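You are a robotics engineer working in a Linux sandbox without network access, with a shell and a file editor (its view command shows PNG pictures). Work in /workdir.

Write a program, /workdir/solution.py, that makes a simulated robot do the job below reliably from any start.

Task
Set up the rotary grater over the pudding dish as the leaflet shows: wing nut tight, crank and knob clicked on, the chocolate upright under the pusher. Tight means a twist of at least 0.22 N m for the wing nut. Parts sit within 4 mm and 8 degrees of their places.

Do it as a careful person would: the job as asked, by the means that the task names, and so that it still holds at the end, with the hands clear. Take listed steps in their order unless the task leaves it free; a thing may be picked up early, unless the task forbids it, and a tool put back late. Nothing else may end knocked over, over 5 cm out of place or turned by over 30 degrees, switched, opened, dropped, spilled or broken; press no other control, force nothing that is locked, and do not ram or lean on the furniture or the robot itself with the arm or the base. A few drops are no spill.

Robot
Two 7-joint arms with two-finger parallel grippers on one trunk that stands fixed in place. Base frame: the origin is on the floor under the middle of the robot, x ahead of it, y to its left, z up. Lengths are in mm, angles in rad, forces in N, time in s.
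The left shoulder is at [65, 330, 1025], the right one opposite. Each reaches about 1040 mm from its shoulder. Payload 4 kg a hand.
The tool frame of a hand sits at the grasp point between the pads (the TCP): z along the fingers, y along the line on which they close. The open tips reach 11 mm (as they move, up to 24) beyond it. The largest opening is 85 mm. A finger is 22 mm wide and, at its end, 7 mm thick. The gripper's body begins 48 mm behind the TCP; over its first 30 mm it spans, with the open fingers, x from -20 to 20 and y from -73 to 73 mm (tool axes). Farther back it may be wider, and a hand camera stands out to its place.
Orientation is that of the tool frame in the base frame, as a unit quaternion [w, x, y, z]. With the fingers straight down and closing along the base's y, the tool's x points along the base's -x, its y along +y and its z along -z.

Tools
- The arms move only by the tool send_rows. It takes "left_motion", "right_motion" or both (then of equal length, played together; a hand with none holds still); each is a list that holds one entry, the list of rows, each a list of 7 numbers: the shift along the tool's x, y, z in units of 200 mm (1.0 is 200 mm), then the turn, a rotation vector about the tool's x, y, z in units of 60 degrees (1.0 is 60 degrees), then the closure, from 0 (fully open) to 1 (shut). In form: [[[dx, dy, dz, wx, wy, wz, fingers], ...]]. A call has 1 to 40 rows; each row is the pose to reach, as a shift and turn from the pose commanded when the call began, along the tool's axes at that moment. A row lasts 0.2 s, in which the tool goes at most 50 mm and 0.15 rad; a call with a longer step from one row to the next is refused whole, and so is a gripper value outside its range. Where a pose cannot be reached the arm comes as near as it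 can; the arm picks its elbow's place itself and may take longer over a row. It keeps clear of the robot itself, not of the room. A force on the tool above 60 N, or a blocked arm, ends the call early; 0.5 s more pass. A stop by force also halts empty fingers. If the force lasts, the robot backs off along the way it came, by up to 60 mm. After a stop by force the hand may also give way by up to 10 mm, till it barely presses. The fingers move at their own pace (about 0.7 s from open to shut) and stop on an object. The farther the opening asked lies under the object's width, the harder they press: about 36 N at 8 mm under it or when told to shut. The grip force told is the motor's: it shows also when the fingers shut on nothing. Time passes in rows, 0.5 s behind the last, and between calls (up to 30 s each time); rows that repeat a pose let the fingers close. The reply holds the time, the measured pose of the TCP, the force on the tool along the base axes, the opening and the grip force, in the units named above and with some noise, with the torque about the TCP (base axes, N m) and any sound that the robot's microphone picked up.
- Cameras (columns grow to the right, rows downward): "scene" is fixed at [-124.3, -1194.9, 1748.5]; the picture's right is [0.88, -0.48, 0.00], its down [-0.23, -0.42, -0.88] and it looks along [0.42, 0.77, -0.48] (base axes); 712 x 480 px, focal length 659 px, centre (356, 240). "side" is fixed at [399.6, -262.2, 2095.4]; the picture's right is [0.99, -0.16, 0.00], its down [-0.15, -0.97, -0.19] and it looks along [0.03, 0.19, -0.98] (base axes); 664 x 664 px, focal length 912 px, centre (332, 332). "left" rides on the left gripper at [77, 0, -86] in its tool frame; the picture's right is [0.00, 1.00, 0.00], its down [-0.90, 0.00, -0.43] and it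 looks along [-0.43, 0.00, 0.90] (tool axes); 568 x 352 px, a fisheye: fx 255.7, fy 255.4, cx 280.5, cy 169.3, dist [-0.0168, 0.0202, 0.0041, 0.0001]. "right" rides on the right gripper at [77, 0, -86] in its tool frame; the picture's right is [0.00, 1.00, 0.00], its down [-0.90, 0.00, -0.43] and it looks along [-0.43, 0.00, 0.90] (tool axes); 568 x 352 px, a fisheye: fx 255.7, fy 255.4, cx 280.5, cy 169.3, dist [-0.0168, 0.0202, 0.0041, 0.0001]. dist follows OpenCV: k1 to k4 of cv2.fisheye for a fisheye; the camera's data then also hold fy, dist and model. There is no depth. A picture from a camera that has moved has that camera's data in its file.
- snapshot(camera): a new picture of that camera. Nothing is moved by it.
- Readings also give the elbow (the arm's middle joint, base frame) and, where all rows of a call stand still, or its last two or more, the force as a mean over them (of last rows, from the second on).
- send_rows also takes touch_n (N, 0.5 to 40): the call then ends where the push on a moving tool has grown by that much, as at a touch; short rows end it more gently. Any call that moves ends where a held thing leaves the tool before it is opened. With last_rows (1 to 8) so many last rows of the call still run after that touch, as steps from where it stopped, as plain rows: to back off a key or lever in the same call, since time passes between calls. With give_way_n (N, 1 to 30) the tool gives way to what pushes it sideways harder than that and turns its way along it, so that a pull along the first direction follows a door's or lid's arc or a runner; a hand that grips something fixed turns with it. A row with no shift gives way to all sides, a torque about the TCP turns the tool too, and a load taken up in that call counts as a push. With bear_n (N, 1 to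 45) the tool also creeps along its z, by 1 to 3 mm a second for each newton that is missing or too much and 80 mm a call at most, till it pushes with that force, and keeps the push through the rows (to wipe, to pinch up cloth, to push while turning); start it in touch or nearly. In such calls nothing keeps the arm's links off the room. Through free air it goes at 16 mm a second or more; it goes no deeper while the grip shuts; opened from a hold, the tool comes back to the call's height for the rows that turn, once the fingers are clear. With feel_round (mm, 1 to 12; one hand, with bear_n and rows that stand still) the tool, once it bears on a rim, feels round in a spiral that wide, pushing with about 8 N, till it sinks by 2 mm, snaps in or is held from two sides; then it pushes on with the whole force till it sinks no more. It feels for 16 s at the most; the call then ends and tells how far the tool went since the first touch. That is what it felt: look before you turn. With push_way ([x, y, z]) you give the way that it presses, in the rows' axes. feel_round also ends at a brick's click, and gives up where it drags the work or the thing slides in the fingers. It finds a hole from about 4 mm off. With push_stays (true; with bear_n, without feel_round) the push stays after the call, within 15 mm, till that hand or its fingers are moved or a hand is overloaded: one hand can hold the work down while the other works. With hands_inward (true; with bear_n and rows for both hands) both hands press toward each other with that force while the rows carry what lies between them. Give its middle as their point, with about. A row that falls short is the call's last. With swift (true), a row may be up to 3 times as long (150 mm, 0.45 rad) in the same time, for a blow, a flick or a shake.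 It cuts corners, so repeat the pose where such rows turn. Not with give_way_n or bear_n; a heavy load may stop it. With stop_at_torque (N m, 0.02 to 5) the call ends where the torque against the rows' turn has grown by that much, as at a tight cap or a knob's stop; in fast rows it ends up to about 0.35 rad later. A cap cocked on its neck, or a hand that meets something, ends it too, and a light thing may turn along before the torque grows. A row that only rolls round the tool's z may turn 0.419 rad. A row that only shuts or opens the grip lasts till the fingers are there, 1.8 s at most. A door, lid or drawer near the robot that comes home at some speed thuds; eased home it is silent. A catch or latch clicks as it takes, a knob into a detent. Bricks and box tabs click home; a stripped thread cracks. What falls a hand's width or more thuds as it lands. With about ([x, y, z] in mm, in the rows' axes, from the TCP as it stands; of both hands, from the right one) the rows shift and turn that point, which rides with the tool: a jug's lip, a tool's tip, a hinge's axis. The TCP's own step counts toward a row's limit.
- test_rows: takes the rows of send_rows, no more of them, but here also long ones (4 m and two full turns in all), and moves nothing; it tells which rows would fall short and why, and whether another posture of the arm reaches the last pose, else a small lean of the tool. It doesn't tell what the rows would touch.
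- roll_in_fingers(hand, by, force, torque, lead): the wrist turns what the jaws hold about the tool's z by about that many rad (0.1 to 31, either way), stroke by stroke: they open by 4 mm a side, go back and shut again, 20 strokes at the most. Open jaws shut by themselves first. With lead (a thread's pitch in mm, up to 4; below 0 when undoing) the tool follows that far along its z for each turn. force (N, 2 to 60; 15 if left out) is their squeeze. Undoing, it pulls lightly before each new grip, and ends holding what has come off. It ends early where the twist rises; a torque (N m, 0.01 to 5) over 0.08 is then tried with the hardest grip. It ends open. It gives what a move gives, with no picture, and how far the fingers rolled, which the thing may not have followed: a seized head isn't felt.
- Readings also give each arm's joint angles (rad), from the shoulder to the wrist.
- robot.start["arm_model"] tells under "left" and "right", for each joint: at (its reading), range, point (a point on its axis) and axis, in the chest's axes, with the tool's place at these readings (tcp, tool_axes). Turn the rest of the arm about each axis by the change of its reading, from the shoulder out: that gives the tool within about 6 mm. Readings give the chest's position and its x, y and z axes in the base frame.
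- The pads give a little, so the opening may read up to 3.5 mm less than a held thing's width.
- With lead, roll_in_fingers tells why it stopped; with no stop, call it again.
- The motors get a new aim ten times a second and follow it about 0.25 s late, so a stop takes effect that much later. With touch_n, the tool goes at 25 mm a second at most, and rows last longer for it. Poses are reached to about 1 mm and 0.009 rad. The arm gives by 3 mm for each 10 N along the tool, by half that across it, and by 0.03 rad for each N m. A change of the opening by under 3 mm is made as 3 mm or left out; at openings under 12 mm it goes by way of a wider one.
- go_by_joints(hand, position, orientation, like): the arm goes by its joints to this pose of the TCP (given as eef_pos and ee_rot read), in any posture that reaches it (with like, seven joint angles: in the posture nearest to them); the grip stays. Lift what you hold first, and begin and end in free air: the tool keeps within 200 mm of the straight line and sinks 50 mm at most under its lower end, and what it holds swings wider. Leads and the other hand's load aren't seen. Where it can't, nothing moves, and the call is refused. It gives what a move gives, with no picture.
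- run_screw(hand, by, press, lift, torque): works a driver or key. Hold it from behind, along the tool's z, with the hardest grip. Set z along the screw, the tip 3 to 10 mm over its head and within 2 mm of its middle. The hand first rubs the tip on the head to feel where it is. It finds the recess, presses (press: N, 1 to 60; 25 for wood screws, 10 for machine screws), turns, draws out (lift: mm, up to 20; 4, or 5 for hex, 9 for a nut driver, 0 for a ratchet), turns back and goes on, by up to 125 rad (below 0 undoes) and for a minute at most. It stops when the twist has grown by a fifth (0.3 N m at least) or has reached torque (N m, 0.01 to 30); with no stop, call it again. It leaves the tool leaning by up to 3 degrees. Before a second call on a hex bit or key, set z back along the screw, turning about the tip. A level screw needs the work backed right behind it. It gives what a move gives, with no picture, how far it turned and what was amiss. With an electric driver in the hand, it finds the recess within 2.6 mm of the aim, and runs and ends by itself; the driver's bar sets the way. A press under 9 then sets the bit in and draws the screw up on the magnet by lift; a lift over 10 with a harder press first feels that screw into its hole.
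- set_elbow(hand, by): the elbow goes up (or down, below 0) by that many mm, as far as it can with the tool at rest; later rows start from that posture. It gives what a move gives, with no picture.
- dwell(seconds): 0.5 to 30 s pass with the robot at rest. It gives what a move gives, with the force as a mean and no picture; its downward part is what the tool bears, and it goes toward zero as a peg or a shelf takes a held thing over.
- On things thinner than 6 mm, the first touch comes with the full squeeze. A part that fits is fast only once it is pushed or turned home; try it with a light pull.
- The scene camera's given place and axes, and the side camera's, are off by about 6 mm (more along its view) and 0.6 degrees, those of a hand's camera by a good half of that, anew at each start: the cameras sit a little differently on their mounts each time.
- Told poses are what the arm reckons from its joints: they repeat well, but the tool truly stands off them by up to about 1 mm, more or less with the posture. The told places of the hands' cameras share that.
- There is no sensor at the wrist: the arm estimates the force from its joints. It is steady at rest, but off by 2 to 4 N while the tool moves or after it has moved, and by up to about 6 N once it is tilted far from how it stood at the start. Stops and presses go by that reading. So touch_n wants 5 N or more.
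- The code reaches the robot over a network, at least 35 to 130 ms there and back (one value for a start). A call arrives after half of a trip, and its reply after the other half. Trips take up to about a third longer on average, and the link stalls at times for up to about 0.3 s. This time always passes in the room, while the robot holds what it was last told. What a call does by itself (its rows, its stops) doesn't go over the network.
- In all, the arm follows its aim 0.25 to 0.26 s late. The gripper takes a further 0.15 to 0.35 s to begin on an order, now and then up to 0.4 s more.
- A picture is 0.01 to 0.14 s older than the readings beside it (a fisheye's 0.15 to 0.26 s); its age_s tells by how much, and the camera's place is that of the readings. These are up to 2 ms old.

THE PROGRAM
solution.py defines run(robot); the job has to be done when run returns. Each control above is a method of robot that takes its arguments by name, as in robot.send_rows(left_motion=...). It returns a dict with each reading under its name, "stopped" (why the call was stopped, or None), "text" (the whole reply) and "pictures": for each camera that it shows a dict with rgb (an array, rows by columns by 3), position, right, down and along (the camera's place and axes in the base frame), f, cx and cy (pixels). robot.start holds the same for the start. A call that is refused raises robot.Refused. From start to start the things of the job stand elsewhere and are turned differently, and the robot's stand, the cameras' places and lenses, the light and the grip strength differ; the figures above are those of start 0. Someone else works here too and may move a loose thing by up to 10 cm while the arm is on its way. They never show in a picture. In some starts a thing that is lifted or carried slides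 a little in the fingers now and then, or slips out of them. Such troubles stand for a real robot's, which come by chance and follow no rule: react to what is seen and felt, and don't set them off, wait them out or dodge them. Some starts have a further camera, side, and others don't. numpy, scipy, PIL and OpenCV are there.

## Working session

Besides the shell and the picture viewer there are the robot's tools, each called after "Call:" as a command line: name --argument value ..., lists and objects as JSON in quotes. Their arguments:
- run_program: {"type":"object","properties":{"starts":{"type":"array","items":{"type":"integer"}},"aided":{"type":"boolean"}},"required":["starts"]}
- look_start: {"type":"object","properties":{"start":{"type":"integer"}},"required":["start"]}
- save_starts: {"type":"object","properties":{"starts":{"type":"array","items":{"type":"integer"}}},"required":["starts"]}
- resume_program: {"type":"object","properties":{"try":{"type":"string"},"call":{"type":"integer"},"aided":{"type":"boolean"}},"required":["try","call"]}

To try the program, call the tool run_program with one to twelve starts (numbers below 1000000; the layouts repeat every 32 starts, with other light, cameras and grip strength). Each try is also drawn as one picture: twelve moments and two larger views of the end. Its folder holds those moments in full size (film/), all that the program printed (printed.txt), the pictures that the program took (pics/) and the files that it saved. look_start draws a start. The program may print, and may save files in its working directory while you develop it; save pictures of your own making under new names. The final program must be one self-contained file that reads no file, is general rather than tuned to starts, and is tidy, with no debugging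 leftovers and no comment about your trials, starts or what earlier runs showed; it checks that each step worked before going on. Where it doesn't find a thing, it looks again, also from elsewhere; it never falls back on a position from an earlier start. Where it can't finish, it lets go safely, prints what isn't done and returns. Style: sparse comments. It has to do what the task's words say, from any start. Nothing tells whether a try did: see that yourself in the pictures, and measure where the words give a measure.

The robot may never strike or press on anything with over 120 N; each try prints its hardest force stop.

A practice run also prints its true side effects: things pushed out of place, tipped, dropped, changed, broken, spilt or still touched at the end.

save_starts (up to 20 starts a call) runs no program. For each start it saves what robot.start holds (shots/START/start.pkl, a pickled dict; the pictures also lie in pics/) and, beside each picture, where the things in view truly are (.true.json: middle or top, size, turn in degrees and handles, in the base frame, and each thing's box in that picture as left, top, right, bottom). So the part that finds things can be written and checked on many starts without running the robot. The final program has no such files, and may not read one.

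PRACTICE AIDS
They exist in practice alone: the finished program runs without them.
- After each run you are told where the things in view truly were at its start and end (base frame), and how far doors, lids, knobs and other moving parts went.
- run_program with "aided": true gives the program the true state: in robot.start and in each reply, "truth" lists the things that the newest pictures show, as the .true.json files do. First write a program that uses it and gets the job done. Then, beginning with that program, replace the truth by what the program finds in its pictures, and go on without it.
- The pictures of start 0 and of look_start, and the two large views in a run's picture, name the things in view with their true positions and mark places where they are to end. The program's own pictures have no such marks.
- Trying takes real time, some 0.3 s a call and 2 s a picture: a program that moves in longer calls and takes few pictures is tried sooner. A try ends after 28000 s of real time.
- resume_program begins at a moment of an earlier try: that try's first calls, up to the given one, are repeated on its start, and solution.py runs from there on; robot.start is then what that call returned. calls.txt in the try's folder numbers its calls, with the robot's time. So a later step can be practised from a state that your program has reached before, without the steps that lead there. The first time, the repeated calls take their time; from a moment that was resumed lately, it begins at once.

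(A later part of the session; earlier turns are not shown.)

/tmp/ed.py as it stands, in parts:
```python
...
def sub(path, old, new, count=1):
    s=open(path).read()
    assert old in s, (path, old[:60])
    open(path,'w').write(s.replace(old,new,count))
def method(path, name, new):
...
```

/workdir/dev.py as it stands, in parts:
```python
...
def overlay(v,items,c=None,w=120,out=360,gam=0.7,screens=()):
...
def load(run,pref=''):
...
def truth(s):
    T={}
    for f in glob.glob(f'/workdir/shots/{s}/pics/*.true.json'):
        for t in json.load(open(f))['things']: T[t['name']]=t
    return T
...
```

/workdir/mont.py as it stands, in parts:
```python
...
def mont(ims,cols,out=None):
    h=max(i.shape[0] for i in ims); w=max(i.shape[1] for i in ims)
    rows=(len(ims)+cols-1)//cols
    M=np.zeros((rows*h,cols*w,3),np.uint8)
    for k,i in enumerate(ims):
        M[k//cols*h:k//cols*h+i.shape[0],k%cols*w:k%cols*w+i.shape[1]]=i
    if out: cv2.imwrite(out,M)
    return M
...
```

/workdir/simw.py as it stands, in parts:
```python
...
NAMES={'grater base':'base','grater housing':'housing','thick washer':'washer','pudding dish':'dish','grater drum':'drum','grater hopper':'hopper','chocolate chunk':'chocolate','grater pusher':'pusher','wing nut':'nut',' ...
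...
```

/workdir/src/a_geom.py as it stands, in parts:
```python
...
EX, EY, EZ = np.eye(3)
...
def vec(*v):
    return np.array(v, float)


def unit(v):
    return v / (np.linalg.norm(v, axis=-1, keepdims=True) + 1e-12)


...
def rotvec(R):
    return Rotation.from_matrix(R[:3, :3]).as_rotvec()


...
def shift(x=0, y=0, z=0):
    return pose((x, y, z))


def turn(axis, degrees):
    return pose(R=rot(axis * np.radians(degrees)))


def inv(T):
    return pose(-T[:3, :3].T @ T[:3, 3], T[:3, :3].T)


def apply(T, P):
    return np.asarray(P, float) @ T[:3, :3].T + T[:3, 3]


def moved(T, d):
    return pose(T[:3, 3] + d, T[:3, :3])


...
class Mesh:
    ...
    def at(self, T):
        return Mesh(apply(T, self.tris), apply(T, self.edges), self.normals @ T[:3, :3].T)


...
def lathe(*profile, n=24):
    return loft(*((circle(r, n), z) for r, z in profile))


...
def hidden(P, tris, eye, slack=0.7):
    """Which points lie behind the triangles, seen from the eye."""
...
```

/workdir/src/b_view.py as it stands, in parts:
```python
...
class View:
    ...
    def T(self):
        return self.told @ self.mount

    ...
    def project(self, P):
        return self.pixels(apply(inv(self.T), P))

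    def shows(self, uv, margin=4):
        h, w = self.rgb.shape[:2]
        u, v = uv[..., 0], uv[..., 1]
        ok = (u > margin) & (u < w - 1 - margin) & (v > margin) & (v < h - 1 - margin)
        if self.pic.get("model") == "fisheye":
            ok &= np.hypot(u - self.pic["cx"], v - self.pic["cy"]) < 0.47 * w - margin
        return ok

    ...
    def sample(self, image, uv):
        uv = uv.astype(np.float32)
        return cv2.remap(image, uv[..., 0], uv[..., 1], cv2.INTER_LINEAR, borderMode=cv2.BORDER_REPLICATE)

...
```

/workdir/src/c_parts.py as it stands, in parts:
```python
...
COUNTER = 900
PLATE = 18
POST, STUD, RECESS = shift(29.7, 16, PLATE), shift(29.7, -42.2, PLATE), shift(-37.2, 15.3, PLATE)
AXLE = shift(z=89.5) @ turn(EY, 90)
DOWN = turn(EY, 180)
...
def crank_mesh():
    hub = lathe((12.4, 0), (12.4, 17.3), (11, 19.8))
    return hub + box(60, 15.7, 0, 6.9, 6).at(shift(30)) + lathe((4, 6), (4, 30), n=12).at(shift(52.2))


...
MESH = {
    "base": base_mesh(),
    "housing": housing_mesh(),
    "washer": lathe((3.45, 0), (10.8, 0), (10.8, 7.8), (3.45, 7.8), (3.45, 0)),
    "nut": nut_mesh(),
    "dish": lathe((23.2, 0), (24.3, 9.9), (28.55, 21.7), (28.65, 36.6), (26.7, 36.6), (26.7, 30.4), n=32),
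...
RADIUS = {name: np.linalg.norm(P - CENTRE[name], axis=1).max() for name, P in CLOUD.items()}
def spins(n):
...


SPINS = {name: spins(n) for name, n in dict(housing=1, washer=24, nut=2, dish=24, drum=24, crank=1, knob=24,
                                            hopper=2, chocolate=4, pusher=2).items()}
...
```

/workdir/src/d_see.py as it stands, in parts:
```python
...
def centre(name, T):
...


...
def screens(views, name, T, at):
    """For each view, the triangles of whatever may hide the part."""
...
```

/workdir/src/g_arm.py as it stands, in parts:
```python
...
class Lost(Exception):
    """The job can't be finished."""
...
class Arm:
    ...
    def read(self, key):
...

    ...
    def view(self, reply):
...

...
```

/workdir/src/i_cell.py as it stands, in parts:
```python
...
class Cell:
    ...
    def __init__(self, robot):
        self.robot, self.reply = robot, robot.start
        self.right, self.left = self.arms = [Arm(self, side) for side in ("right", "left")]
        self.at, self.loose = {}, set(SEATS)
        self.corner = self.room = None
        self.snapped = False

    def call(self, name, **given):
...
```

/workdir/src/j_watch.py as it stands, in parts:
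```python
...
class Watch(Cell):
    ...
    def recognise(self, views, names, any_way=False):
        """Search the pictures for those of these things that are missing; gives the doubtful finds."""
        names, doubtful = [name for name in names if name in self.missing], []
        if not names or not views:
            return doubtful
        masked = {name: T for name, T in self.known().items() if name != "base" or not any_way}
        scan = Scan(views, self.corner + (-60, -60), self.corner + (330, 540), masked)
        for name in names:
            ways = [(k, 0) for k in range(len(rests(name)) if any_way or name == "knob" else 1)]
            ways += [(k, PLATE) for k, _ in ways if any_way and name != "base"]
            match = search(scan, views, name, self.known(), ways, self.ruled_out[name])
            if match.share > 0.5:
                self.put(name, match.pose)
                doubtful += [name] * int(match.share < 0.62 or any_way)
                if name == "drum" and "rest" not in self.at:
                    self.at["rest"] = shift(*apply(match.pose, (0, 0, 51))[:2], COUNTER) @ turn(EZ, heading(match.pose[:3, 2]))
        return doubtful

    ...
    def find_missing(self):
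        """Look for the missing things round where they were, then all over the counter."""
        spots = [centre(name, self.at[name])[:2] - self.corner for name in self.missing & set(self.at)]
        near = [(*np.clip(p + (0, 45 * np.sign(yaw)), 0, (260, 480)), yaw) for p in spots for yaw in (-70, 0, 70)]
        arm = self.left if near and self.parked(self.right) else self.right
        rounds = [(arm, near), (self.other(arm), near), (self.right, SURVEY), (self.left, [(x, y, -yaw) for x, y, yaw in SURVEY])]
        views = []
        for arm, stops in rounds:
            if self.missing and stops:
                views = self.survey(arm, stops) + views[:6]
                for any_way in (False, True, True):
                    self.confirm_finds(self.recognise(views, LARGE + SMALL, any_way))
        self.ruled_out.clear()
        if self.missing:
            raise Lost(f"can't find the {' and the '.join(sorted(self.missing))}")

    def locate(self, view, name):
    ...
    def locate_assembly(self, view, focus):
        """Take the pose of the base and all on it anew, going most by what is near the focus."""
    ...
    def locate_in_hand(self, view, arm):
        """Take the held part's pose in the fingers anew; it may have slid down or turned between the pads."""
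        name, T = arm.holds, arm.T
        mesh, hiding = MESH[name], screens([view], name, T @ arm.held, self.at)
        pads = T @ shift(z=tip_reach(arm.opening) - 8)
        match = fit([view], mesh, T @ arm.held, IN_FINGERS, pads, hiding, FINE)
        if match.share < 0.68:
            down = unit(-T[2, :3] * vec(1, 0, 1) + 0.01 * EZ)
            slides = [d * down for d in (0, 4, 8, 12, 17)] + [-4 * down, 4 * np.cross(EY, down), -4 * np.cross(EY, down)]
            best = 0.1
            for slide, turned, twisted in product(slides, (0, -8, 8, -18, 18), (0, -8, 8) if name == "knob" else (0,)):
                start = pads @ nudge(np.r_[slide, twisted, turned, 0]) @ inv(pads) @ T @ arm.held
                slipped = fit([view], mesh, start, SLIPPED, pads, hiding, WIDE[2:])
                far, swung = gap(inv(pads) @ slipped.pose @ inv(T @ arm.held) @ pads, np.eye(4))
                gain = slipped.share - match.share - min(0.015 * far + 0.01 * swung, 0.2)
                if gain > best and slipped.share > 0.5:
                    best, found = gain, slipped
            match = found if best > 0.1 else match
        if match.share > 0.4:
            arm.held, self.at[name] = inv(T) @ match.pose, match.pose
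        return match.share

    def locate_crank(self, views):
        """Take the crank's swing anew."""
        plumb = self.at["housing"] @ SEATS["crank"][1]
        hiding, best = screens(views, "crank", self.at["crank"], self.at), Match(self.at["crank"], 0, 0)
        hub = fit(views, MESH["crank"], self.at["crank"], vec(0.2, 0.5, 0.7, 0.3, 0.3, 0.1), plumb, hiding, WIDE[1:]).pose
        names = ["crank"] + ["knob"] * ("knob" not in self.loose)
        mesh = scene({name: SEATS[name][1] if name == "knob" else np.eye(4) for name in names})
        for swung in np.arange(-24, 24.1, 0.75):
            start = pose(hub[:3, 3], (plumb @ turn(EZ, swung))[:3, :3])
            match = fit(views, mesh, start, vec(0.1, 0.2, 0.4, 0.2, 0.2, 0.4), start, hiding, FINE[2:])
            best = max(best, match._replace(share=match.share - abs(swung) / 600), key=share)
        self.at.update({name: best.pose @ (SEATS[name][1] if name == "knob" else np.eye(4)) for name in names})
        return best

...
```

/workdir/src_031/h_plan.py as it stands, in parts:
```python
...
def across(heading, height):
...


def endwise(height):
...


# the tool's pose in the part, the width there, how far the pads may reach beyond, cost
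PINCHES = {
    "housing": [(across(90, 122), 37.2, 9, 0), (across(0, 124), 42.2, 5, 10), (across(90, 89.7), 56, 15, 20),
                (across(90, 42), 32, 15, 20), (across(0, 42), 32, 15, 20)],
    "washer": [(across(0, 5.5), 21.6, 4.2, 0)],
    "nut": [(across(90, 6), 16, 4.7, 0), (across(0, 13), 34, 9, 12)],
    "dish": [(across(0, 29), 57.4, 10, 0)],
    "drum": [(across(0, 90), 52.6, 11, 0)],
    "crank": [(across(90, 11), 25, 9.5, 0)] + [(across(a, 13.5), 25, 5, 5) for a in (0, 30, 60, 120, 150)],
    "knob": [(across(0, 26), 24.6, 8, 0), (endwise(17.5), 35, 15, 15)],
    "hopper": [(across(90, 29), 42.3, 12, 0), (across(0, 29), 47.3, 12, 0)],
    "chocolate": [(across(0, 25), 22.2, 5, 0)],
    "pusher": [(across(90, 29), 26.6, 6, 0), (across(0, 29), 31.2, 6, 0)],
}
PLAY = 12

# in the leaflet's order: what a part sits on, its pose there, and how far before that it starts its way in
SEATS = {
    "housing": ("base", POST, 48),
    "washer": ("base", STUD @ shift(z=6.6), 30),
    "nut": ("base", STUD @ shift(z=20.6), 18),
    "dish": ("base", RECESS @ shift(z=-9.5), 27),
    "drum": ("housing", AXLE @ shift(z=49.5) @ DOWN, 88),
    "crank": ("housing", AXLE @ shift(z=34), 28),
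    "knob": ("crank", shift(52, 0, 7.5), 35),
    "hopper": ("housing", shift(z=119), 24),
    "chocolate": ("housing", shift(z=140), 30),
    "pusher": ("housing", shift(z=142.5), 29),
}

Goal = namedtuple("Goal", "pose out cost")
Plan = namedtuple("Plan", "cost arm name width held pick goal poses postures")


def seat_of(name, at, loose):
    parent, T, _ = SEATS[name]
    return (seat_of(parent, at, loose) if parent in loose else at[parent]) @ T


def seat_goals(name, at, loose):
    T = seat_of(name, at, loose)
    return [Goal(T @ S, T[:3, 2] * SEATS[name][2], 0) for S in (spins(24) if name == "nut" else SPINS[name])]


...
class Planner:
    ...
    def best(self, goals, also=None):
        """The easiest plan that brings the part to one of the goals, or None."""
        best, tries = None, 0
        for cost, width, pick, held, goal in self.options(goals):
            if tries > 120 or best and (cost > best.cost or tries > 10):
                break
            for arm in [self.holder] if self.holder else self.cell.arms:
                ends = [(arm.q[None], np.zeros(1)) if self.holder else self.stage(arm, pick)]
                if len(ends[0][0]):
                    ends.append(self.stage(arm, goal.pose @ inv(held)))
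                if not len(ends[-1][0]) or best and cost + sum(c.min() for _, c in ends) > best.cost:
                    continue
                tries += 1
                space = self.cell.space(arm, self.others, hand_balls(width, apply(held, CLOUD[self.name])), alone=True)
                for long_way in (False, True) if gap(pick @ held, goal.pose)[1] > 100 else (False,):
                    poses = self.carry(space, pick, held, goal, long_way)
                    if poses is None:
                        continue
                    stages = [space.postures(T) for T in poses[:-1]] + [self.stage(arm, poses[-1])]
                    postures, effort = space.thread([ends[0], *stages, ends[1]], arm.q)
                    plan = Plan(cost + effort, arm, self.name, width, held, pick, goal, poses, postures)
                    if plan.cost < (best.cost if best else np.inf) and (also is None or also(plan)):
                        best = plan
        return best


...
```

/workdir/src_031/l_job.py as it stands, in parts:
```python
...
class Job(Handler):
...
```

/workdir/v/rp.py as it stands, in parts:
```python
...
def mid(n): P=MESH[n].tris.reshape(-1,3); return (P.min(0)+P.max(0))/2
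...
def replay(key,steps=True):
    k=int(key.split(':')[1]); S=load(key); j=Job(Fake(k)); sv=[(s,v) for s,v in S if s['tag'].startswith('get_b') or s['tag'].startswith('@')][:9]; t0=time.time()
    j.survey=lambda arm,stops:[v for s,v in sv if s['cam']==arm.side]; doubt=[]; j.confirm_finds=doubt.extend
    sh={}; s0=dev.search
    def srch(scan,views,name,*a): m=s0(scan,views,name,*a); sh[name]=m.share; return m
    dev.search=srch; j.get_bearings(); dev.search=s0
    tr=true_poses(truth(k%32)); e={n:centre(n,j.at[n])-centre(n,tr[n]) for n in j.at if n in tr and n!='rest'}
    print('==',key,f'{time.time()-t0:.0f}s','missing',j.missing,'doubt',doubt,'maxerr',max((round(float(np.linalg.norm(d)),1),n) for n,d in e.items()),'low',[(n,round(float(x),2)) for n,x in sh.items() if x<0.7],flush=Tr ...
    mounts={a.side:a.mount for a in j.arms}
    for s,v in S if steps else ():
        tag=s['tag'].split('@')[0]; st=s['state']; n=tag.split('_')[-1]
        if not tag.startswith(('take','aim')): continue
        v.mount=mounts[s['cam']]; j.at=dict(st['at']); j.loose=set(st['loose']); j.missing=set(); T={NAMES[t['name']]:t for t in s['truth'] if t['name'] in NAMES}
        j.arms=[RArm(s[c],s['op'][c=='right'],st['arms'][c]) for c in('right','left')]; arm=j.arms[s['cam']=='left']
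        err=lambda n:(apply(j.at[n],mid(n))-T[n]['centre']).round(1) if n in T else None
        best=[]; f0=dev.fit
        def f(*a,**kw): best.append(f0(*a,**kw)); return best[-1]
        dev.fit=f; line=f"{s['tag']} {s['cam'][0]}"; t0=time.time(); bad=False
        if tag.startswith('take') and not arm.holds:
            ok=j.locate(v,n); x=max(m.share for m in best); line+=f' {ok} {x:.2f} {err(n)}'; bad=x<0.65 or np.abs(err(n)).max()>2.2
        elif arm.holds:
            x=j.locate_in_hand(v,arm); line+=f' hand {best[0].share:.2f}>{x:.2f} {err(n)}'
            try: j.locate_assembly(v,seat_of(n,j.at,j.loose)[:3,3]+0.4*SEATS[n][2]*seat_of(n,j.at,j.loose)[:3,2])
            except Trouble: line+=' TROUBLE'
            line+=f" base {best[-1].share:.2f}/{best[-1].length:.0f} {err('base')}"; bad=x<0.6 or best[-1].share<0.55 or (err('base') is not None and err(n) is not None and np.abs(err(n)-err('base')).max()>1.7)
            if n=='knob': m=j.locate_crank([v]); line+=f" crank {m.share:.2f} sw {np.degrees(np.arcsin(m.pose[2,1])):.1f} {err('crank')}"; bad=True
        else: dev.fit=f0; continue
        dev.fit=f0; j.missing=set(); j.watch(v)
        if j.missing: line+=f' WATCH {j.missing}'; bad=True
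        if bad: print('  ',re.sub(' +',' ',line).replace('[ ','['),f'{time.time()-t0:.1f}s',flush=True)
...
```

```bash
cd /workdir; cat v/c.py | head -40; cat tr.sh; ./tr.sh 31 9 60 115 | cut -c1-220
```

```text
# c.py NAME/width RUN:START@call ... : raw crop over overlay (pose after the fit that followed, refitted)
from dev import *
name,_,w=sys.argv[1].partition('/'); w=int(w or 120); top=[];bot=[]; cache_={}
for key in sys.argv[2:]:
    run,_,tag=key.partition('@'); S=cache_.setdefault(run,None) or load(run); cache_[run]=S
    s,v=next((s,v) for s,v in S if s['tag'].endswith('@'+tag) or s['tag'].startswith(tag))
    at=s['state']['at']; T=at[name]
    c=v.project(centre(name,T)); sc=screens([v],name,T,at)
    m=fit([v],MESH[name],T,vec(1.5,1.5,1,1,1,2),pose(centre(name,T)),sc,WIDE[2:])
    top.append(overlay(v,[],c=c,w=w,out=380)); im=overlay(v,[(MESH[name],m.pose)],c=c,w=w,out=380,screens=sc[0]); cv2.putText(im,f"{key} {m.share:.2f}",(4,16),0,0.5,(0,255,255),1); bot.append(im)
mont(top+bot,len(top),'v/a.png')
#!/bin/bash
# tr.sh RUN START [FROM TO] : without range, no call lines
f=/workdir/runs/$(printf %03d $1)_start$2/trace.txt
if [ -z "$3" ]; then grep -v '^\[[0-9]* [0-9]*s\] *\. ' $f; else awk -v a=$3 -v b=$4 '{n=substr($1,2)+0} n>=a && n<=b' $f; fi | sed -E 's/^\[([0-9]+) [0-9]+s\] +/\1 /; s/ +/ /g; s/\[ /[/g; s/ \]/]/g; s/; the commanded pose[^|]*//; s/the force on the tool changed by as much as was asked/TOUCH/; s/\(right hand\)|\(left hand\)//g' | cut -c1-${W:-190}
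61 locate_in_hand housing M(0.77,179) 0.77 moved [-0.4 0.5 0.9] 0.3deg err [-0.4 0.2 1.2] tilt 0 yaw -88.0
61 locate_assembly base M(0.93,102) moved [-0.7 0.6 0.1] 0.1deg err [-1.3 0.2 -0.5] tilt 0 yaw -88.0
61 insert right 
62 . send r [536.1 -82. 1099.3] F [1.1 -1.4 -4.8] Mz 0.16 op 34.8 {'touch_n': 10} 
63 . send r [536.5 -82.5 1057.] F [-0.5 -2.2 -3.4] Mz -0.04 op 34.8 {'touch_n': 7} stopped in row 33 : TOUCH
63 let_go right
64 . send r [536.5 -82.5 1057.1] F [-0.4 -2. -1.3] Mz -0.06 op 44.4 
65 . send r [537.2 -92.3 1074.6] F [-0.3 -1.2 -3.2] Mz -0.09 op 44.4 
66 . send r [536.6 -92.7 1109.3] F [0.4 -0.1 -2.] Mz 0.13 op 44.4 
68 confirm housing M(0.78,225) M(0.78,225) moved [-0.2 -0.4 1.4] 0.4deg err [-0.9 0.9 -0.9] tilt 0 yaw -88.0
68 step
68 next_move washer
68 next_move -> <washer left c19 w22 lean 30/30 cam 0.5 n5 to [477.7 -78.2 923.7]> True
68 seat <washer left c19 w22 lean 30/30 cam 0.5 n5 to [477.7 -78.2 923.7]>
68 take <washer left c19 w22 lean 30/30 cam 0.5 n5 to [477.7 -78.2 923.7]>
69 . go_b r [279.6 -134.5 1174.7] F [0.8 -0.6 -2.3] Mz -0.01 op 44.4 
70 . go_b r [149.8 -299.9 1149.9] F [1.6 -0.8 -0.9] Mz 0.17 op 44.4 
71 . send l [149.7 299.8 1150.2] F [0.7 0.4 -1.] Mz -0.21 op 33.1 
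72 . go_b l [189.8 189.6 1152.] F [-0.6 0.8 0.7] Mz -0.13 op 33.1 
73 . go_b l [215.7 161.1 1147.7] F [-0.3 0.8 2.5] Mz -0.12 op 33.1 
74 . go_b l [427. 74.2 967.3] F [1.1 0.7 1.2] Mz -0.32 op 33.1 
75 . send l [427.7 73.4 982.6] F [1.2 0.2 0.7] Mz -0.34 op 33.1 
77 locate washer M(0.89,41) moved [0.6 -0.3 -0.] 2.0deg err [-0. -0.7 -0.1] tilt 0 yaw 27.0
78 . send l [427.4 74.2 962.8] F [2.3 1. 2.3] Mz -0.1 op 33.1 {'touch_n': 12} 
79 . send l [428.3 73.8 928.2] F [0.2 0.7 3.1] Mz -0.17 op 33.1 {'touch_n': 10} 
80 . send l [428.3 73.3 928.3] F [0.8 1.1 3.2] Mz -0.24 op 22.1 
81 . send l [428.4 73.3 952.9] F [1.7 0.7 -0.6] Mz -0.4 op 22.1 
82 . go_b l [427.5 74.1 968.] F [1.2 0.9 0.6] Mz -0.33 op 22.1 
83 . go_b l [443.2 22.8 972.1] F [0.3 1.1 2.] Mz -0.29 op 22.1 
84 . go_b l [458.2 -27.6 996.3] F [0.9 0.4 0.9] Mz -0.02 op 22.1 
85 . go_b l [473.4 -78.4 1000.8] F [0.6 2.6 1.3] Mz -0.38 op 22.1 
86 . go_b l [473.9 -78.3 981.6] F [1.5 -0.1 2.8] Mz 0.01 op 22.1 
86 aim <washer left c19 w22 lean 30/30 cam 0.5 n5 to [477.7 -78.2 923.7]>
88 locate_in_hand washer M(0.14,48) 0.79 moved [-0.7 -0.8 -4.] 11.9deg err [-1.3 -0.3 -4.1] tilt 0 yaw 20.0
88 !! locate_assembly Trouble("the base isn't where it was")
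88 recover
88 step
89 . send r [149.9 -299.9 1149.9] F [1. -1.3 -1.8] Mz 0.09 op 85.2 
90 . go_b r [340.6 -289.9 1201.1] F [-0.3 -1.6 -2.2] Mz -0.01 op 85.2 
91 . go_b r [538.6 -147.7 1050.4] F [1. -0.8 -3.5] Mz 0.16 op 85.2 
94 . go_b r [572. -139.4 1021.4] F [0.6 -1.4 -4.] Mz 0.0 op 85.2 
97 . go_b r [610.6 -142.2 1158.2] F [-0.1 -0.8 -3.] Mz 0.11 op 85.2 
98 . go_b r [584.7 -67.1 1171.6] F [0.5 -1.5 -2.7] Mz -0.01 op 85.2 
99 . go_b r [544.3 -9.3 1129.6] F [1.2 -2.3 -0.3] Mz 0.19 op 85.2 
100 . go_b r [519.7 2.6 1110.6] F [1.2 -2.4 -0.4] Mz 0.17 op 85.2 
102 recognise False
102 found base [519.6 -47.3 911.8] [-0. 0. 1.] err [-0.4 -0.3 0.5] tilt 0 yaw -88.0
102 found housing [533. -79.4 991.1] [-0. 0. 1.] err [-0. 0.4 0.1] tilt 0 yaw -88.0
102 missing set()
102 next_move washer
102 next_move -> <washer left c6 w22 lean 30/42 cam 0.7 n5 to [478.6 -78.7 924.7]> True
102 seat <washer left c6 w22 lean 30/42 cam 0.7 n5 to [478.6 -78.7 924.7]>
103 . go_b r [428.4 -80. 1370.7] F [1.4 -2.2 0.5] Mz 0.23 op 85.2 
104 . go_b r [352.4 -150.5 1380.1] F [1.6 -0.6 0.9] Mz 0.21 op 85.2 
105 . go_b r [149.1 -299.9 1150.] F [-2. 0.8 0.2] Mz 0.07 op 85.2 
106 . go_b l [474. -78.1 1021.5] F [1.7 0.4 1.7] Mz -0.32 op 22.1 
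107 . go_b l [477.2 -16.1 1010.1] F [0.6 0.1 1.2] Mz -0.2 op 22.1 
108 . go_b l [475.3 -17.5 1018.7] F [0.5 1. 0.8] Mz -0.33 op 22.1 
109 . go_b l [469.9 -79.7 1005.2] F [0.9 -0.1 1.7] Mz 0.06 op 22.1 
110 . go_b l [470.1 -78.9 986.] F [0.4 0.2 2.8] Mz -0.12 op 22.1 
110 aim <washer left c6 w22 lean 30/42 cam 0.7 n5 to [478.6 -78.7 924.7]>
112 locate_in_hand washer M(0.86,44) 0.86 moved [-0.3 -0.3 0.] 0.3deg err [-0.4 -0.7 -4.2] tilt 12 yaw 21.0
112 !! locate_assembly Trouble("the base isn't where it was")
112 recover
112 step
113 . send r [150.1 -299.7 1150.] F [-0.7 0.8 0.2] Mz 0.06 op 85.2 
114 . go_b r [354.5 -235.4 1201.2] F [0.1 -0.7 0.5] Mz 0.12 op 85.2 
115 . go_b r [507.6 -162.3 1206.1] F [-1. -1.6 0.] Mz -0.05 op 85.2 
```

```bash
cd /workdir; ./py v/c.py washer/140 31:9@88 31:9@112 31:20@79 31:3@aim_washer
```

```text
(no output)
```

View /workdir/v/a.png

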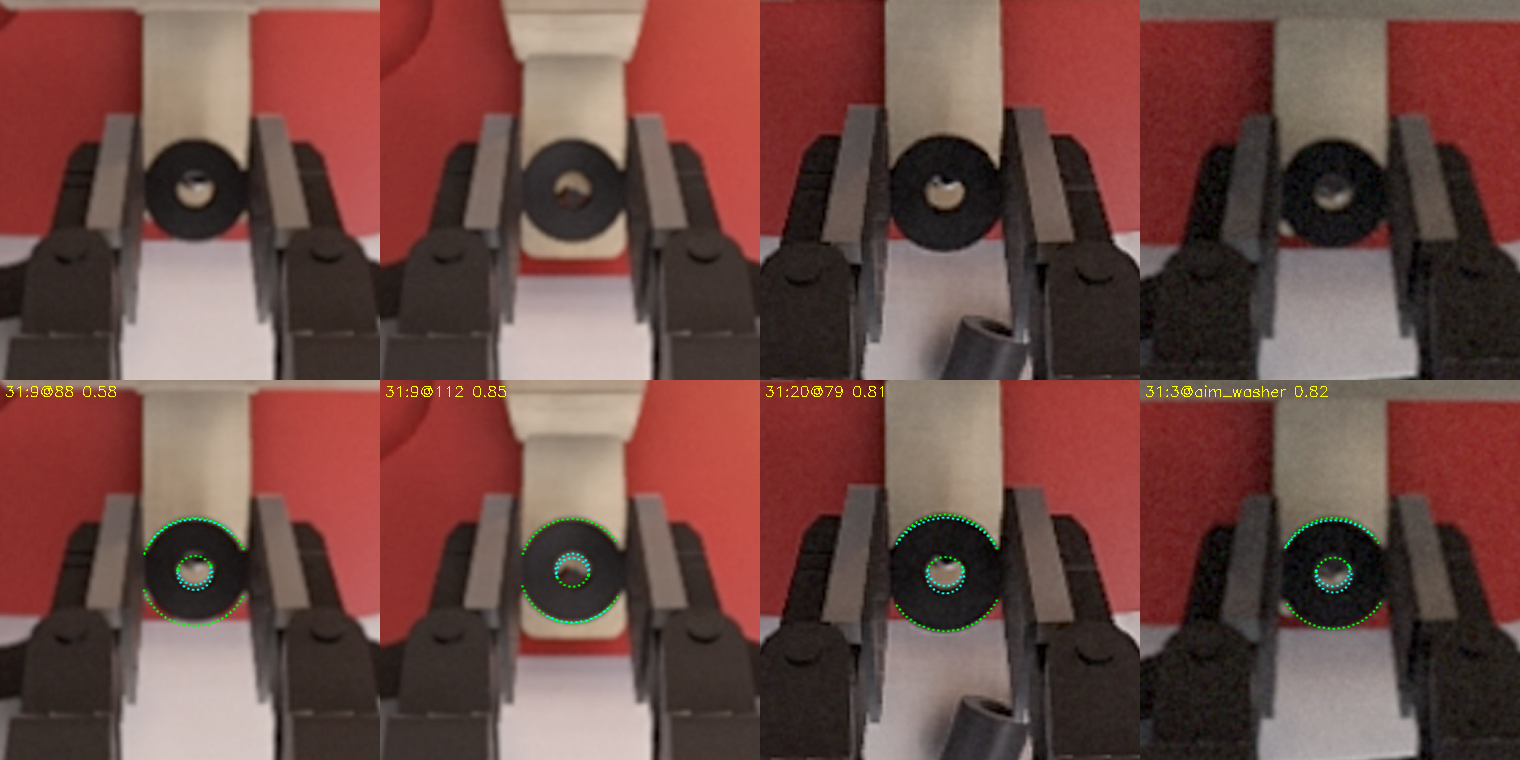

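```bash
cd /workdir; cat > /tmp/a.py <<'E'
from simw import *
import collections
S=collections.defaultdict(list)
for k in range(32):
    for n,t in truth(k).items():
        if n in NAMES: S[NAMES[n]].append(tuple(t['size']))
for n,v in S.items(): print(n,collections.Counter(v).most_common(4))
for key in ('31:9','31:20','31:3','31:2','31:5','31:26','31:8','31:11'):
    for s,v in load(key,'aim_washer')[:1]:
        print(key,s['op'],s['pic']['f'],s['pic']['cx'],s['pic']['cy'],s['pic']['dist'],v.mount[:3,3],np.degrees(rotvec(v.mount)))
E
./py /tmp/a.py
```

```text
base [((180.0, 124.0, 54.0), 32)]
housing [((61.0, 100.0, 130.0), 32)]
washer [((22.0, 21.0, 8.0), 32)]
dish [((58.0, 58.0, 37.0), 32)]
drum [((53.0, 53.0, 96.0), 32)]
hopper [((47.0, 42.0, 40.0), 32)]
chocolate [((23.0, 23.0, 30.0), 32)]
pusher [((32.0, 27.0, 56.0), 32)]
nut [((34.0, 16.0, 19.0), 32)]
crank [((72.0, 25.0, 30.0), 32)]
knob [((25.0, 25.0, 36.0), 32)]
rest [((48.0, 48.0, 13.0), 14)]
31:9 (22.1, 44.4) 255.7 280.5 169.3 [-0.02  0.02  0.    0.  ] [-1.16  2.38 -8.69] [0.14 0.1  0.08]
31:20 (44.5, 21.3) 255.7 280.5 169.3 [-0.02  0.02  0.    0.  ] [-1.2   0.13  5.51] [ 0.14  0.28 -0.03]
31:3 (44.5, 20.8) 255.7 280.5 169.3 [-0.02  0.02  0.    0.  ] [-2.99  0.81 -0.93] [ 0.02  0.28 -0.04]
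31:2 (21.6, 85.1) 255.7 280.5 169.3 [-0.02  0.02  0.    0.  ] [1.58 4.2  5.36] [-0.13 -0.11 -0.33]
31:5 (85.1, 22.0) 255.7 280.5 169.3 [-0.02  0.02  0.    0.  ] [-0.82  1.34  2.16] [ 0.05 -0.04 -0.12]
31:26 (22.1, 85.1) 255.7 280.5 169.3 [-0.02  0.02  0.    0.  ] [-0.45 -1.61  2.68] [-0.12 -0.01  0.3 ]
31:8 (22.0, 85.1) 255.7 280.5 169.3 [-0.02  0.02  0.    0.  ] [ 1.76  5.13 -1.11] [ 0.05 -0.04 -0.01]
31:11 (85.2, 21.7) 255.7 280.5 169.3 [-0.02  0.02  0.    0.  ] [ 0.16 -2.24  6.16] [0.02 0.35 0.07]
```

```bash
cd /workdir; W=200 ./tr.sh 31 26 341 350; echo; W=200 ./tr.sh 31 2 346 352; echo;  W=200 ./tr.sh 31 5 347 356; echo; W=200 ./tr.sh 31 20 327 334; echo;  W=200 ./tr.sh 31 3 365 372; ./py v/c.py crank/240 31:26@342 31:2@347 31:5@348 31:20@328
```

```text
342 locate_in_hand knob M(0.77,90) 0.77 moved [-0.2 0.8 -0.5] 1.2deg err [0.9 0.1 -0.7] tilt 89 yaw 158.0
342 locate_assembly base M(0.49,441) moved [0.5 -0.5 0.] 0.0deg err [1.3 -1.2 0.2] tilt 0 yaw -90.0
342 insert right 
343 . send r [491.6 -75.7 973.3] F [-0.1 -0.9 0.6] Mz -0.1 op 25.0 {'touch_n': 10} 
344 . send r [492.2 -61.8 973.] F [0.4 -1.2 1.7] Mz -0.17 op 25.0 {'touch_n': 7} stopped in row 14 : TOUCH
345 . send r [491.1 -63.4 972.7] F [0.1 0. 1.3] Mz -0.14 op 25.0 
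346 . send r [489.8 -43.4 976.8] F [0.5 -2.7 1.1] Mz -0.06 op 25.0 {'feel_round': 4} the right tool went since the first touch: [-1.8, 18.1, 4.4] | stopped in row 3 : it sank and bears again, or is he
346 click_on right 
347 . send l [496.1 97.2 1020.8] F [0.1 6.2 -1.2] Mz 0.0 op 36.5 
347 . send r [490.1 -43.1 976.8] F [-0.1 -6.9 1.3] Mz -0.06 op 25.0 
348 . send l [496.6 96.6 1021.3] F [-0.2 10.7 -0.1] Mz 0.08 op 36.5 
348 . send r [490.7 -42.9 976.8] F [-0.1 -12. 1.] Mz -0.15 op 25.0 
349 . send l [496.8 96.5 1021.3] F [-0.6 15.1 1.2] Mz 0.09 op 36.8 
349 . send r [491.3 -42.8 976.6] F [-1.6 -16.4 1.2] Mz -0.13 op 25.0 
350 . send l [497.7 95.9 1021.5] F [-1.1 18.2 2.3] Mz 0.09 op 36.8 
350 . send r [491.8 -42.7 976.6] F [-1.7 -20.1 0.7] Mz -0.15 op 25.0 

347 locate_in_hand knob M(0.75,87) 0.75 moved [0.2 0.7 -0.1] 0.7deg err [1. 0.2 -0.2] tilt 90 yaw 175.0
347 locate_assembly base M(0.60,446) moved [0.6 0.6 -0.] 0.1deg err [1.4 -0.4 1.1] tilt 0 yaw -90.0
347 insert right 
348 . send r [561. -123.9 973.6] F [-0.9 -2.5 -0.8] Mz -0.04 op 24.8 {'touch_n': 10} 
349 . send r [562.4 -111.7 973.4] F [-1.9 -4.5 0.6] Mz -0.08 op 24.8 {'touch_n': 7} stopped in row 13 : TOUCH
350 . send r [561.4 -113.9 973.2] F [-1.1 -1.1 -0.6] Mz -0.07 op 24.8 
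351 . send r [562.7 -110.8 973.4] F [-3.5 -7.9 -0.7] Mz -0.17 op 24.8 {'feel_round': 4} the right tool went since the first touch: [0.9, 0.7, 0.4]
352 . send r [562.6 -123. 975.2] F [-0.8 -0.8 0.7] Mz -0.26 op 24.8 
352 !! insert Trouble("the knob doesn't go in")
352 recover

348 locate_in_hand knob M(0.89,89) 0.89 moved [0.2 -0.1 -0.2] 1.1deg err [0.5 1. -0.9] tilt 89 yaw 172.0
348 locate_assembly base M(0.47,462) moved [-0.9 1.2 0.] 0.7deg err [0.4 0.1 1.3] tilt 0 yaw -85.0
348 insert right 
349 . send r [506.7 1.3 973.8] F [1. -0.8 -1.4] Mz -0.09 op 24.3 {'touch_n': 10} 
350 . send r [504.3 32.8 972.6] F [1.1 -3.5 0.4] Mz 0.1 op 24.3 {'touch_n': 7} stopped in row 24 : TOUCH (hand on the other arm)
350 click_on right 
351 . send l [491.8 170.7 1020.5] F [-0.8 4.2 -1.1] Mz 0.02 op 36.5 
351 . send r [505.1 33.3 972.5] F [0.9 -5.5 0.] Mz 0.07 op 24.3 
352 . send l [492.6 170.3 1020.8] F [-1.8 9.5 0.8] Mz -0.05 op 36.5 
352 . send r [506.1 33.5 972.1] F [0.9 -10.3 -0.9] Mz 0.05 op 24.3 
353 . send l [493. 170.2 1020.8] F [-3.1 13.6 1.2] Mz -0.1 op 36.9 
353 . send r [506.5 33.7 972.] F [1.9 -15.1 -2.1] Mz 0.03 op 24.3 
354 . send l [493.2 170. 1021.] F [-3.8 18. 1.9] Mz -0.05 op 36.9 
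354 . send r [507.5 33.6 971.6] F [1.7 -18.8 -2.6] Mz 0.02 op 24.3 
355 . send l [493.6 169.8 1021.] F [-3.4 21.7 1.9] Mz -0.1 op 36.9 heard: snap
355 . send r [508.3 34.4 971.3] F [2.5 -23. -2.9] Mz 0.21 op 24.3 heard: snap
356 . send l [492.8 170.7 1020.7] F [-1.6 9.8 0.8] Mz -0.01 op 36.5 
356 . send r [506.7 34.7 971.6] F [3.2 -11.7 -3.6] Mz 0.11 op 24.3 

328 locate_in_hand knob M(0.38,92) 0.80 moved [-0.1 0.2 2.] 2.6deg err [-0.2 1.3 2.5] tilt 90 yaw 180.0
328 locate_assembly base M(0.44,512) moved [0.3 1.3 0.3] 0.3deg err [-0.1 1.1 2.4] tilt 0 yaw -89.0
328 insert right 
329 . send r [568.8 -33.7 971.2] F [-1.2 0.6 1.] Mz -0.09 op 24.4 {'touch_n': 10} 
330 . send r [568.2 -2.1 971.2] F [0.4 -1.3 1.] Mz -0.01 op 24.4 {'touch_n': 7} 
330 click_on right 
331 . send l [564.4 133.8 1022.1] F [0.3 7.2 0.3] Mz 0.08 op 36.1 
331 . send r [568.8 -2. 971.] F [-0.7 -5.9 1.6] Mz -0.01 op 24.4 
332 . send l [564.6 132.6 1022.8] F [-0.7 10.9 1.3] Mz 0.03 op 36.1 
332 . send r [569.1 -2.1 970.6] F [-0.5 -9.6 1.9] Mz -0.09 op 24.4 
333 . send l [565. 132.1 1023.2] F [-1.6 13.5 2.3] Mz -0.04 op 36.1 heard: snap
333 . send r [569.5 -0.9 970.] F [-1. -12.3 1.6] Mz -0.15 op 24.9 heard: snap
334 . send l [564.6 132.1 1023.1] F [-0.5 9.2 1.2] Mz 0.06 op 36.1 
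334 . send r [569.3 -1.1 969.9] F [-0.4 -6.8 0.5] Mz -0.16 op 24.9 

366 locate_in_hand knob M(0.91,86) 0.91 moved [-0.1 -0.5 -0.5] 1.5deg err [-0.3 0. -0.5] tilt 89 yaw -3.0
366 locate_assembly base M(0.49,477) moved [-0.1 0.4 -0.] 0.2deg err [-0.8 -0. 0.7] tilt 0 yaw -95.0
366 insert right 
367 . send r [510.8 -70.3 973.4] F [-0.1 1.2 0.4] Mz -0.11 op 24.8 {'touch_n': 10} 
368 . send r [511.8 -59.8 972.5] F [-0.2 1.6 0.6] Mz -0.01 op 24.8 {'touch_n': 7} stopped in row 12 : TOUCH
369 . send r [511. -61.5 972.9] F [-0.9 1.4 -0.5] Mz -0.23 op 24.8 
370 . send r [518.7 -39.9 971.1] F [-2.1 -0.7 -2.] Mz -0.13 op 24.4 {'feel_round': 4} the right tool went since the first touch: [6.3, 18.8, -1.2] | stopped in row 3 : it sank and bears again, or is h
370 click_on right 
371 . send l [528.5 97.5 1021.1] F [-0.3 2.3 -0.2] Mz -0.02 op 34.8 
371 . send r [519.1 -39.8 971.] F [-3. -5.2 -2.1] Mz -0.16 op 24.4 
372 . send l [528.4 96.3 1021.7] F [0.1 5.7 0.5] Mz -0.08 op 34.8 
372 . send r [519.9 -40. 970.8] F [-3.6 -8.5 -1.8] Mz -0.08 op 24.4 
```

View /workdir/v/a.png

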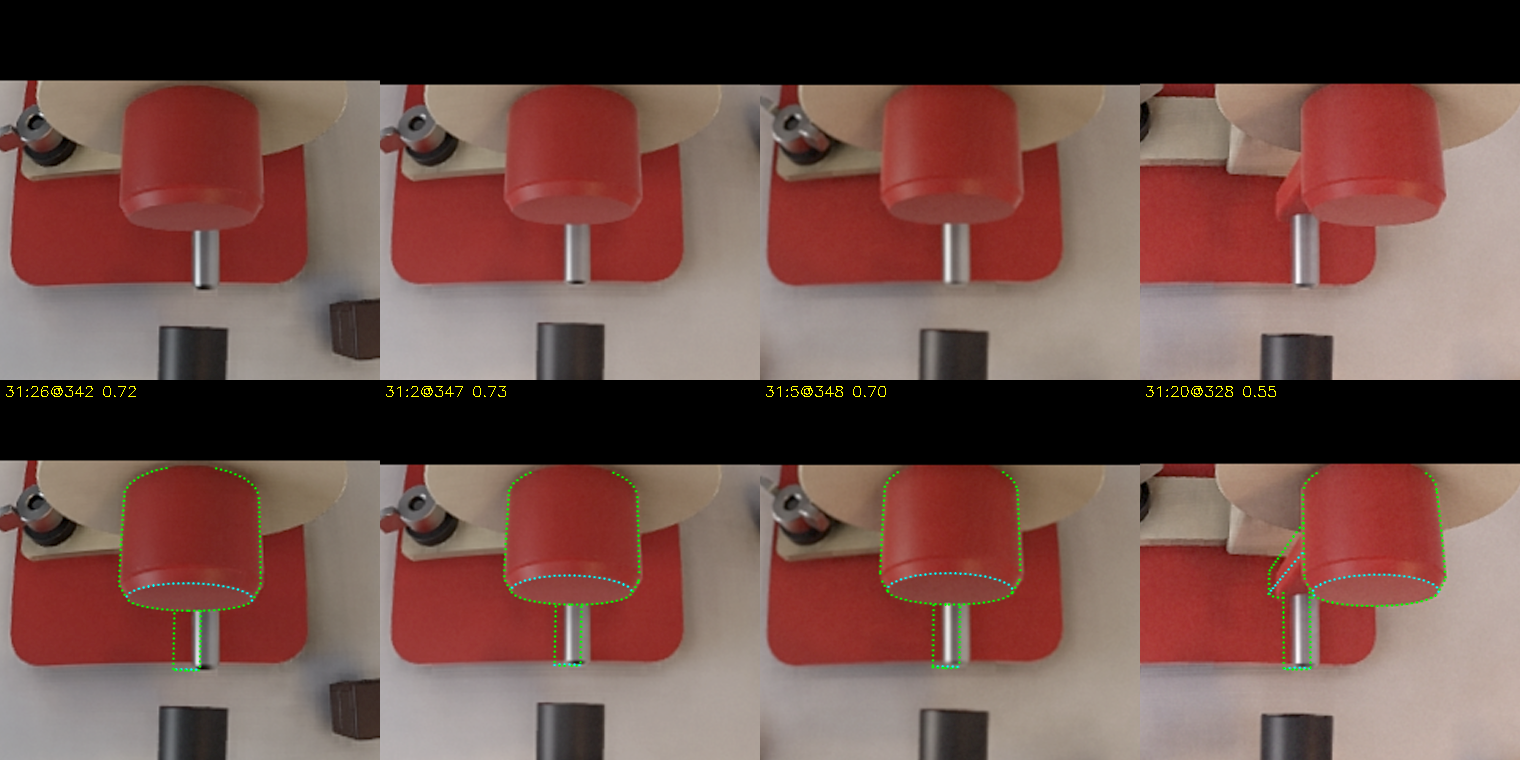

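```bash
cd /workdir; cat > /tmp/e.py <<'E'
from ed import *
W='src/j_watch.py'
method(W,'locate_crank','''
    def locate_crank(self, view):
        """Take the crank's swing anew, from where its bare pin stands out from what lies behind it."""
        plumb, eye = self.at["housing"] @ SEATS["crank"][1], view.T[:3, 3]
        hiding = np.concatenate(screens([view], "crank", self.at["crank"], self.at)[0] + [lathe((12.4, 0), (12.4, 19)).at(plumb).tris])

        def contrast(T):
            axis = apply(T, [(PIN, 0, z) for z in range(9, 29)])
            P = axis[:, None] + np.arange(-6.25, 6.3, 0.5)[:, None] * unit(np.cross(T[:3, 2], axis[0] - eye))
            uv = view.project(P)
            seen = view.shows(uv).all(1) & ~hidden(P[:, 0], hiding, eye) & ~hidden(P[:, -1], hiding, eye)
            colour = (view.sample(view.channels, uv) * vec(0.3, 1, 1))[seen].sum(0) / (seen.sum() + 2)
            left, right = (np.linalg.norm(side.mean(0) - colour[5:-5].mean(0)) for side in (colour[:5], colour[-5:]))
            return np.sqrt(left * right)

        self.at["crank"] = max((plumb @ turn(EZ, swung) for swung in np.arange(-30, 30.1, 0.25)), key=contrast)
        return contrast(self.at["crank"])
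''')
sub(W,'''            match = found if best > 0.1 else match
        if match.share > 0.4:
            arm.held, self.at[name] = inv(T) @ match.pose, match.pose
        return match.share''','''            if best > 0.1:
                # depth shows only in the part's size, so a small change of it counts for nothing
                sight = unit(centre(name, self.at[name]) - view.T[:3, 3])
                deeper, doubt = (centre(name, found.pose) - centre(name, self.at[name])) @ sight, 45 / RADIUS[name]
                match = found._replace(pose=moved(found.pose, -np.clip(deeper, -doubt, doubt) * sight))
        if match.share > 0.4:
            arm.held, self.at[name] = inv(T) @ match.pose, match.pose
        return match.share''')
sub(W,'''        self.ruled_out.clear()
        if self.missing:
            raise Lost(f"can't find the {' and the '.join(sorted(self.missing))}")
''','''        self.ruled_out.clear()
''')
sub(W,'''if name == "drum" and "rest" not in self.at:''','''if name == "drum" and not any_way:''')
C='src/c_parts.py'
sub(C,'PLATE = 18\n','PLATE = 18\nPIN = 52.2\n'); sub(C,'.at(shift(52.2))','.at(shift(PIN))')
H='src/h_plan.py'
s=open(H).read()
a=s.index('PINCHES = {'); b=s.index('Goal = namedtuple')
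s=s[:a]+'''PINCHES = {
    "housing": [(across(90, 122), 35.2, 9, 0), (across(0, 124), 40.4, 5, 10), (across(90, 89.5), 56.4, 15, 20),
                (across(90, 42), 32.2, 15, 20), (across(0, 42), 32.4, 15, 20)],
    "washer": [(across(0, 5.5), 21.6, 4.2, 0)],
    "nut": [(across(90, 6), 16, 4.7, 0), (across(0, 13), 34, 9, 12)],
    "dish": [(across(0, 29), 57.3, 10, 0)],
    "drum": [(across(0, 90), 52.4, 11, 0)],
    "crank": [(across(90, 11), 24.8, 9.5, 0)] + [(across(a, 13.5), 24.8, 5, 5) for a in (0, 30, 60, 120, 150)],
    "knob": [(across(0, 26), 24.5, 8, 0), (endwise(17.5), 34.7, 15, 15)],
    "hopper": [(across(90, 29), 42.1, 12, 0), (across(0, 29), 47.1, 12, 0)],
    "chocolate": [(across(0, 25), 22.4, 5, 0)],
    "pusher": [(across(90, 29), 26.2, 6, 0), (across(0, 29), 31.1, 6, 0)],
}
PLAY = 12

# in the leaflet's order: what a part sits on, its pose there, how far before that it starts its way in,
# and how far short of it the part may stop when it has gone in
Seat = namedtuple("Seat", "parent pose lead slack")
SEATS = {
    "housing": Seat("base", POST, 48, 5),
    "washer": Seat("base", STUD @ shift(z=6.6), 30, 8),
    "nut": Seat("base", STUD @ shift(z=20.6), 18, 2.5),
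    "dish": Seat("base", RECESS @ shift(z=-9.5), 27, 4),
    "drum": Seat("housing", AXLE @ shift(z=49.5) @ DOWN, 88, 4),
    "crank": Seat("housing", AXLE @ shift(z=34.5), 28, 7),
    "knob": Seat("crank", shift(PIN, 0, 7.5), 35, 7),
    "hopper": Seat("housing", shift(z=119), 24, 4),
    "chocolate": Seat("housing", shift(z=140), 30, 5),
    "pusher": Seat("housing", shift(z=142.5), 29, 5),
}
CLICKED = ("crank", "knob")

'''+s[b:]
s=s.replace('''    parent, T, _ = SEATS[name]
    return (seat_of(parent, at, loose) if parent in loose else at[parent]) @ T''','''    parent = SEATS[name].parent
    return (seat_of(parent, at, loose) if parent in loose else at[parent]) @ SEATS[name].pose''')
s=s.replace('''    return [Goal(T @ S, T[:3, 2] * SEATS[name][2], 0) for S in (spins(24) if name == "nut" else SPINS[name])]''',
'''    cost = -30 if name == "chocolate" else 0  # the fingers always come close to the hopper's rim
    return [Goal(T @ S, T[:3, 2] * SEATS[name].lead, cost) for S in (spins(24) if name == "nut" else SPINS[name])]''')
s=s.replace("plan = Plan(cost + effort, arm,","plan = Plan(cost + effort + 12 * self.cell.setbacks[self.name, arm], arm,")
open(H,'w').write(s)
sub(W,'SEATS["crank"][1]','SEATS["crank"].pose')
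sub('src/i_cell.py','        self.snapped = False\n','        self.snapped, self.setbacks = False, Counter()\n')
E
./py /tmp/e.py; grep -n 'SEATS\[[a-z"]*\]\[' src/*.py | grep -v l_job; grep -h "confirm " runs/031_*/trace.txt | awk '{print $4,$6}' | sed 's/M(//; s/,.*//' | sort | awk '{a[$1]=a[$1]" "$2} END{for(k in a)print k,a[k]}'
cat > /tmp/a.py <<'E'
exec(open('v/rp.py').read().split("def replay")[0])
ims=[]
for key in ('31:26','31:2','31:5','31:20','31:3'):
  for s,v in load(key,'aim_knob')[:3]:
    j=Job.__new__(Job); st=s['state']; j.at=dict(st['at']); j.loose=st['loose']; j.missing=set(); j.locate_assembly(v,j.at['knob'][:3,3])
    c=j.locate_crank(v); T={NAMES[t['name']]:t for t in s['truth'] if t['name'] in NAMES}
    print(key,s['tag'],round(c,1),np.degrees(np.arcsin(j.at['crank'][2,1])).round(1),apply(j.at['crank'],mid('crank'))-T['crank']['centre'],apply(j.at['base'],mid('base'))-T['base']['centre'])
    ims.append(overlay(v,[(MESH['crank'],j.at['crank'])],c=v.project(apply(j.at['crank'],(52,0,20))),w=100,out=250))
mont(ims,5,'v/a.png')
E
./py /tmp/a.py
```

```text
drum  0.42 0.59 0.68 0.71 0.81
dish  0.75 0.76 0.79 0.80 0.80
chocolate  0.07 0.12 0.24
washer  0.80 0.83 0.83 0.85 0.85 0.85 0.88 0.88 0.90 0.90
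nut  0.66 0.74 0.76 0.81 0.81 0.83 0.83 0.87
hopper  0.75 0.78 0.84
knob  0.14 0.55 0.62
crank  0.68 0.73 0.75 0.77 0.83
pusher  0.31 0.49 0.76
housing  0.65 0.71 0.75 0.77 0.78 0.79 0.79 0.79 0.80 0.81 0.82 0.84
31:26 aim_knob@342 49.0 4.3 [0.03 0.17 0.77] [ 0.69 -0.53  0.41]
31:26 aim_knob@373 52.0 11.0 [-0.26 -0.66  0.16] [ 1.15 -0.21  0.42]
31:26 aim_knob@406 51.7 21.5 [-0.   -0.56  0.38] [ 0.79 -0.2   0.43]
31:2 aim_knob@347 48.0 2.0 [ 0.62  0.84 -0.26] [0.98 0.08 0.42]
31:2 aim_knob@370 43.2 7.2 [0.48 1.9  0.9 ] [1.27 0.29 0.41]
31:2 aim_knob@393 51.7 15.5 [0.81 0.18 0.59] [1.12 0.29 0.43]
31:5 aim_knob@348 49.4 1.7 [0.68 0.85 0.73] [0.86 0.22 0.42]
31:5 aim_knob@365 8.7 20.2 [7.95 1.19 1.2 ] [0.34 0.75 0.43]
31:20 aim_knob@328 47.0 6.2 [-0.64  1.84  0.86] [-0.64  1.7   0.42]
31:20 aim_knob@342 23.8 29.0 [9.1  1.77 3.69] [0.24 2.49 0.41]
31:3 aim_knob@366 36.1 3.3 [0.28 0.61 0.75] [-0.65  0.08  0.41]
31:3 aim_knob@385 23.1 16.2 [ 4.69 -0.87  0.64] [-0.34  0.12  0.39]
```

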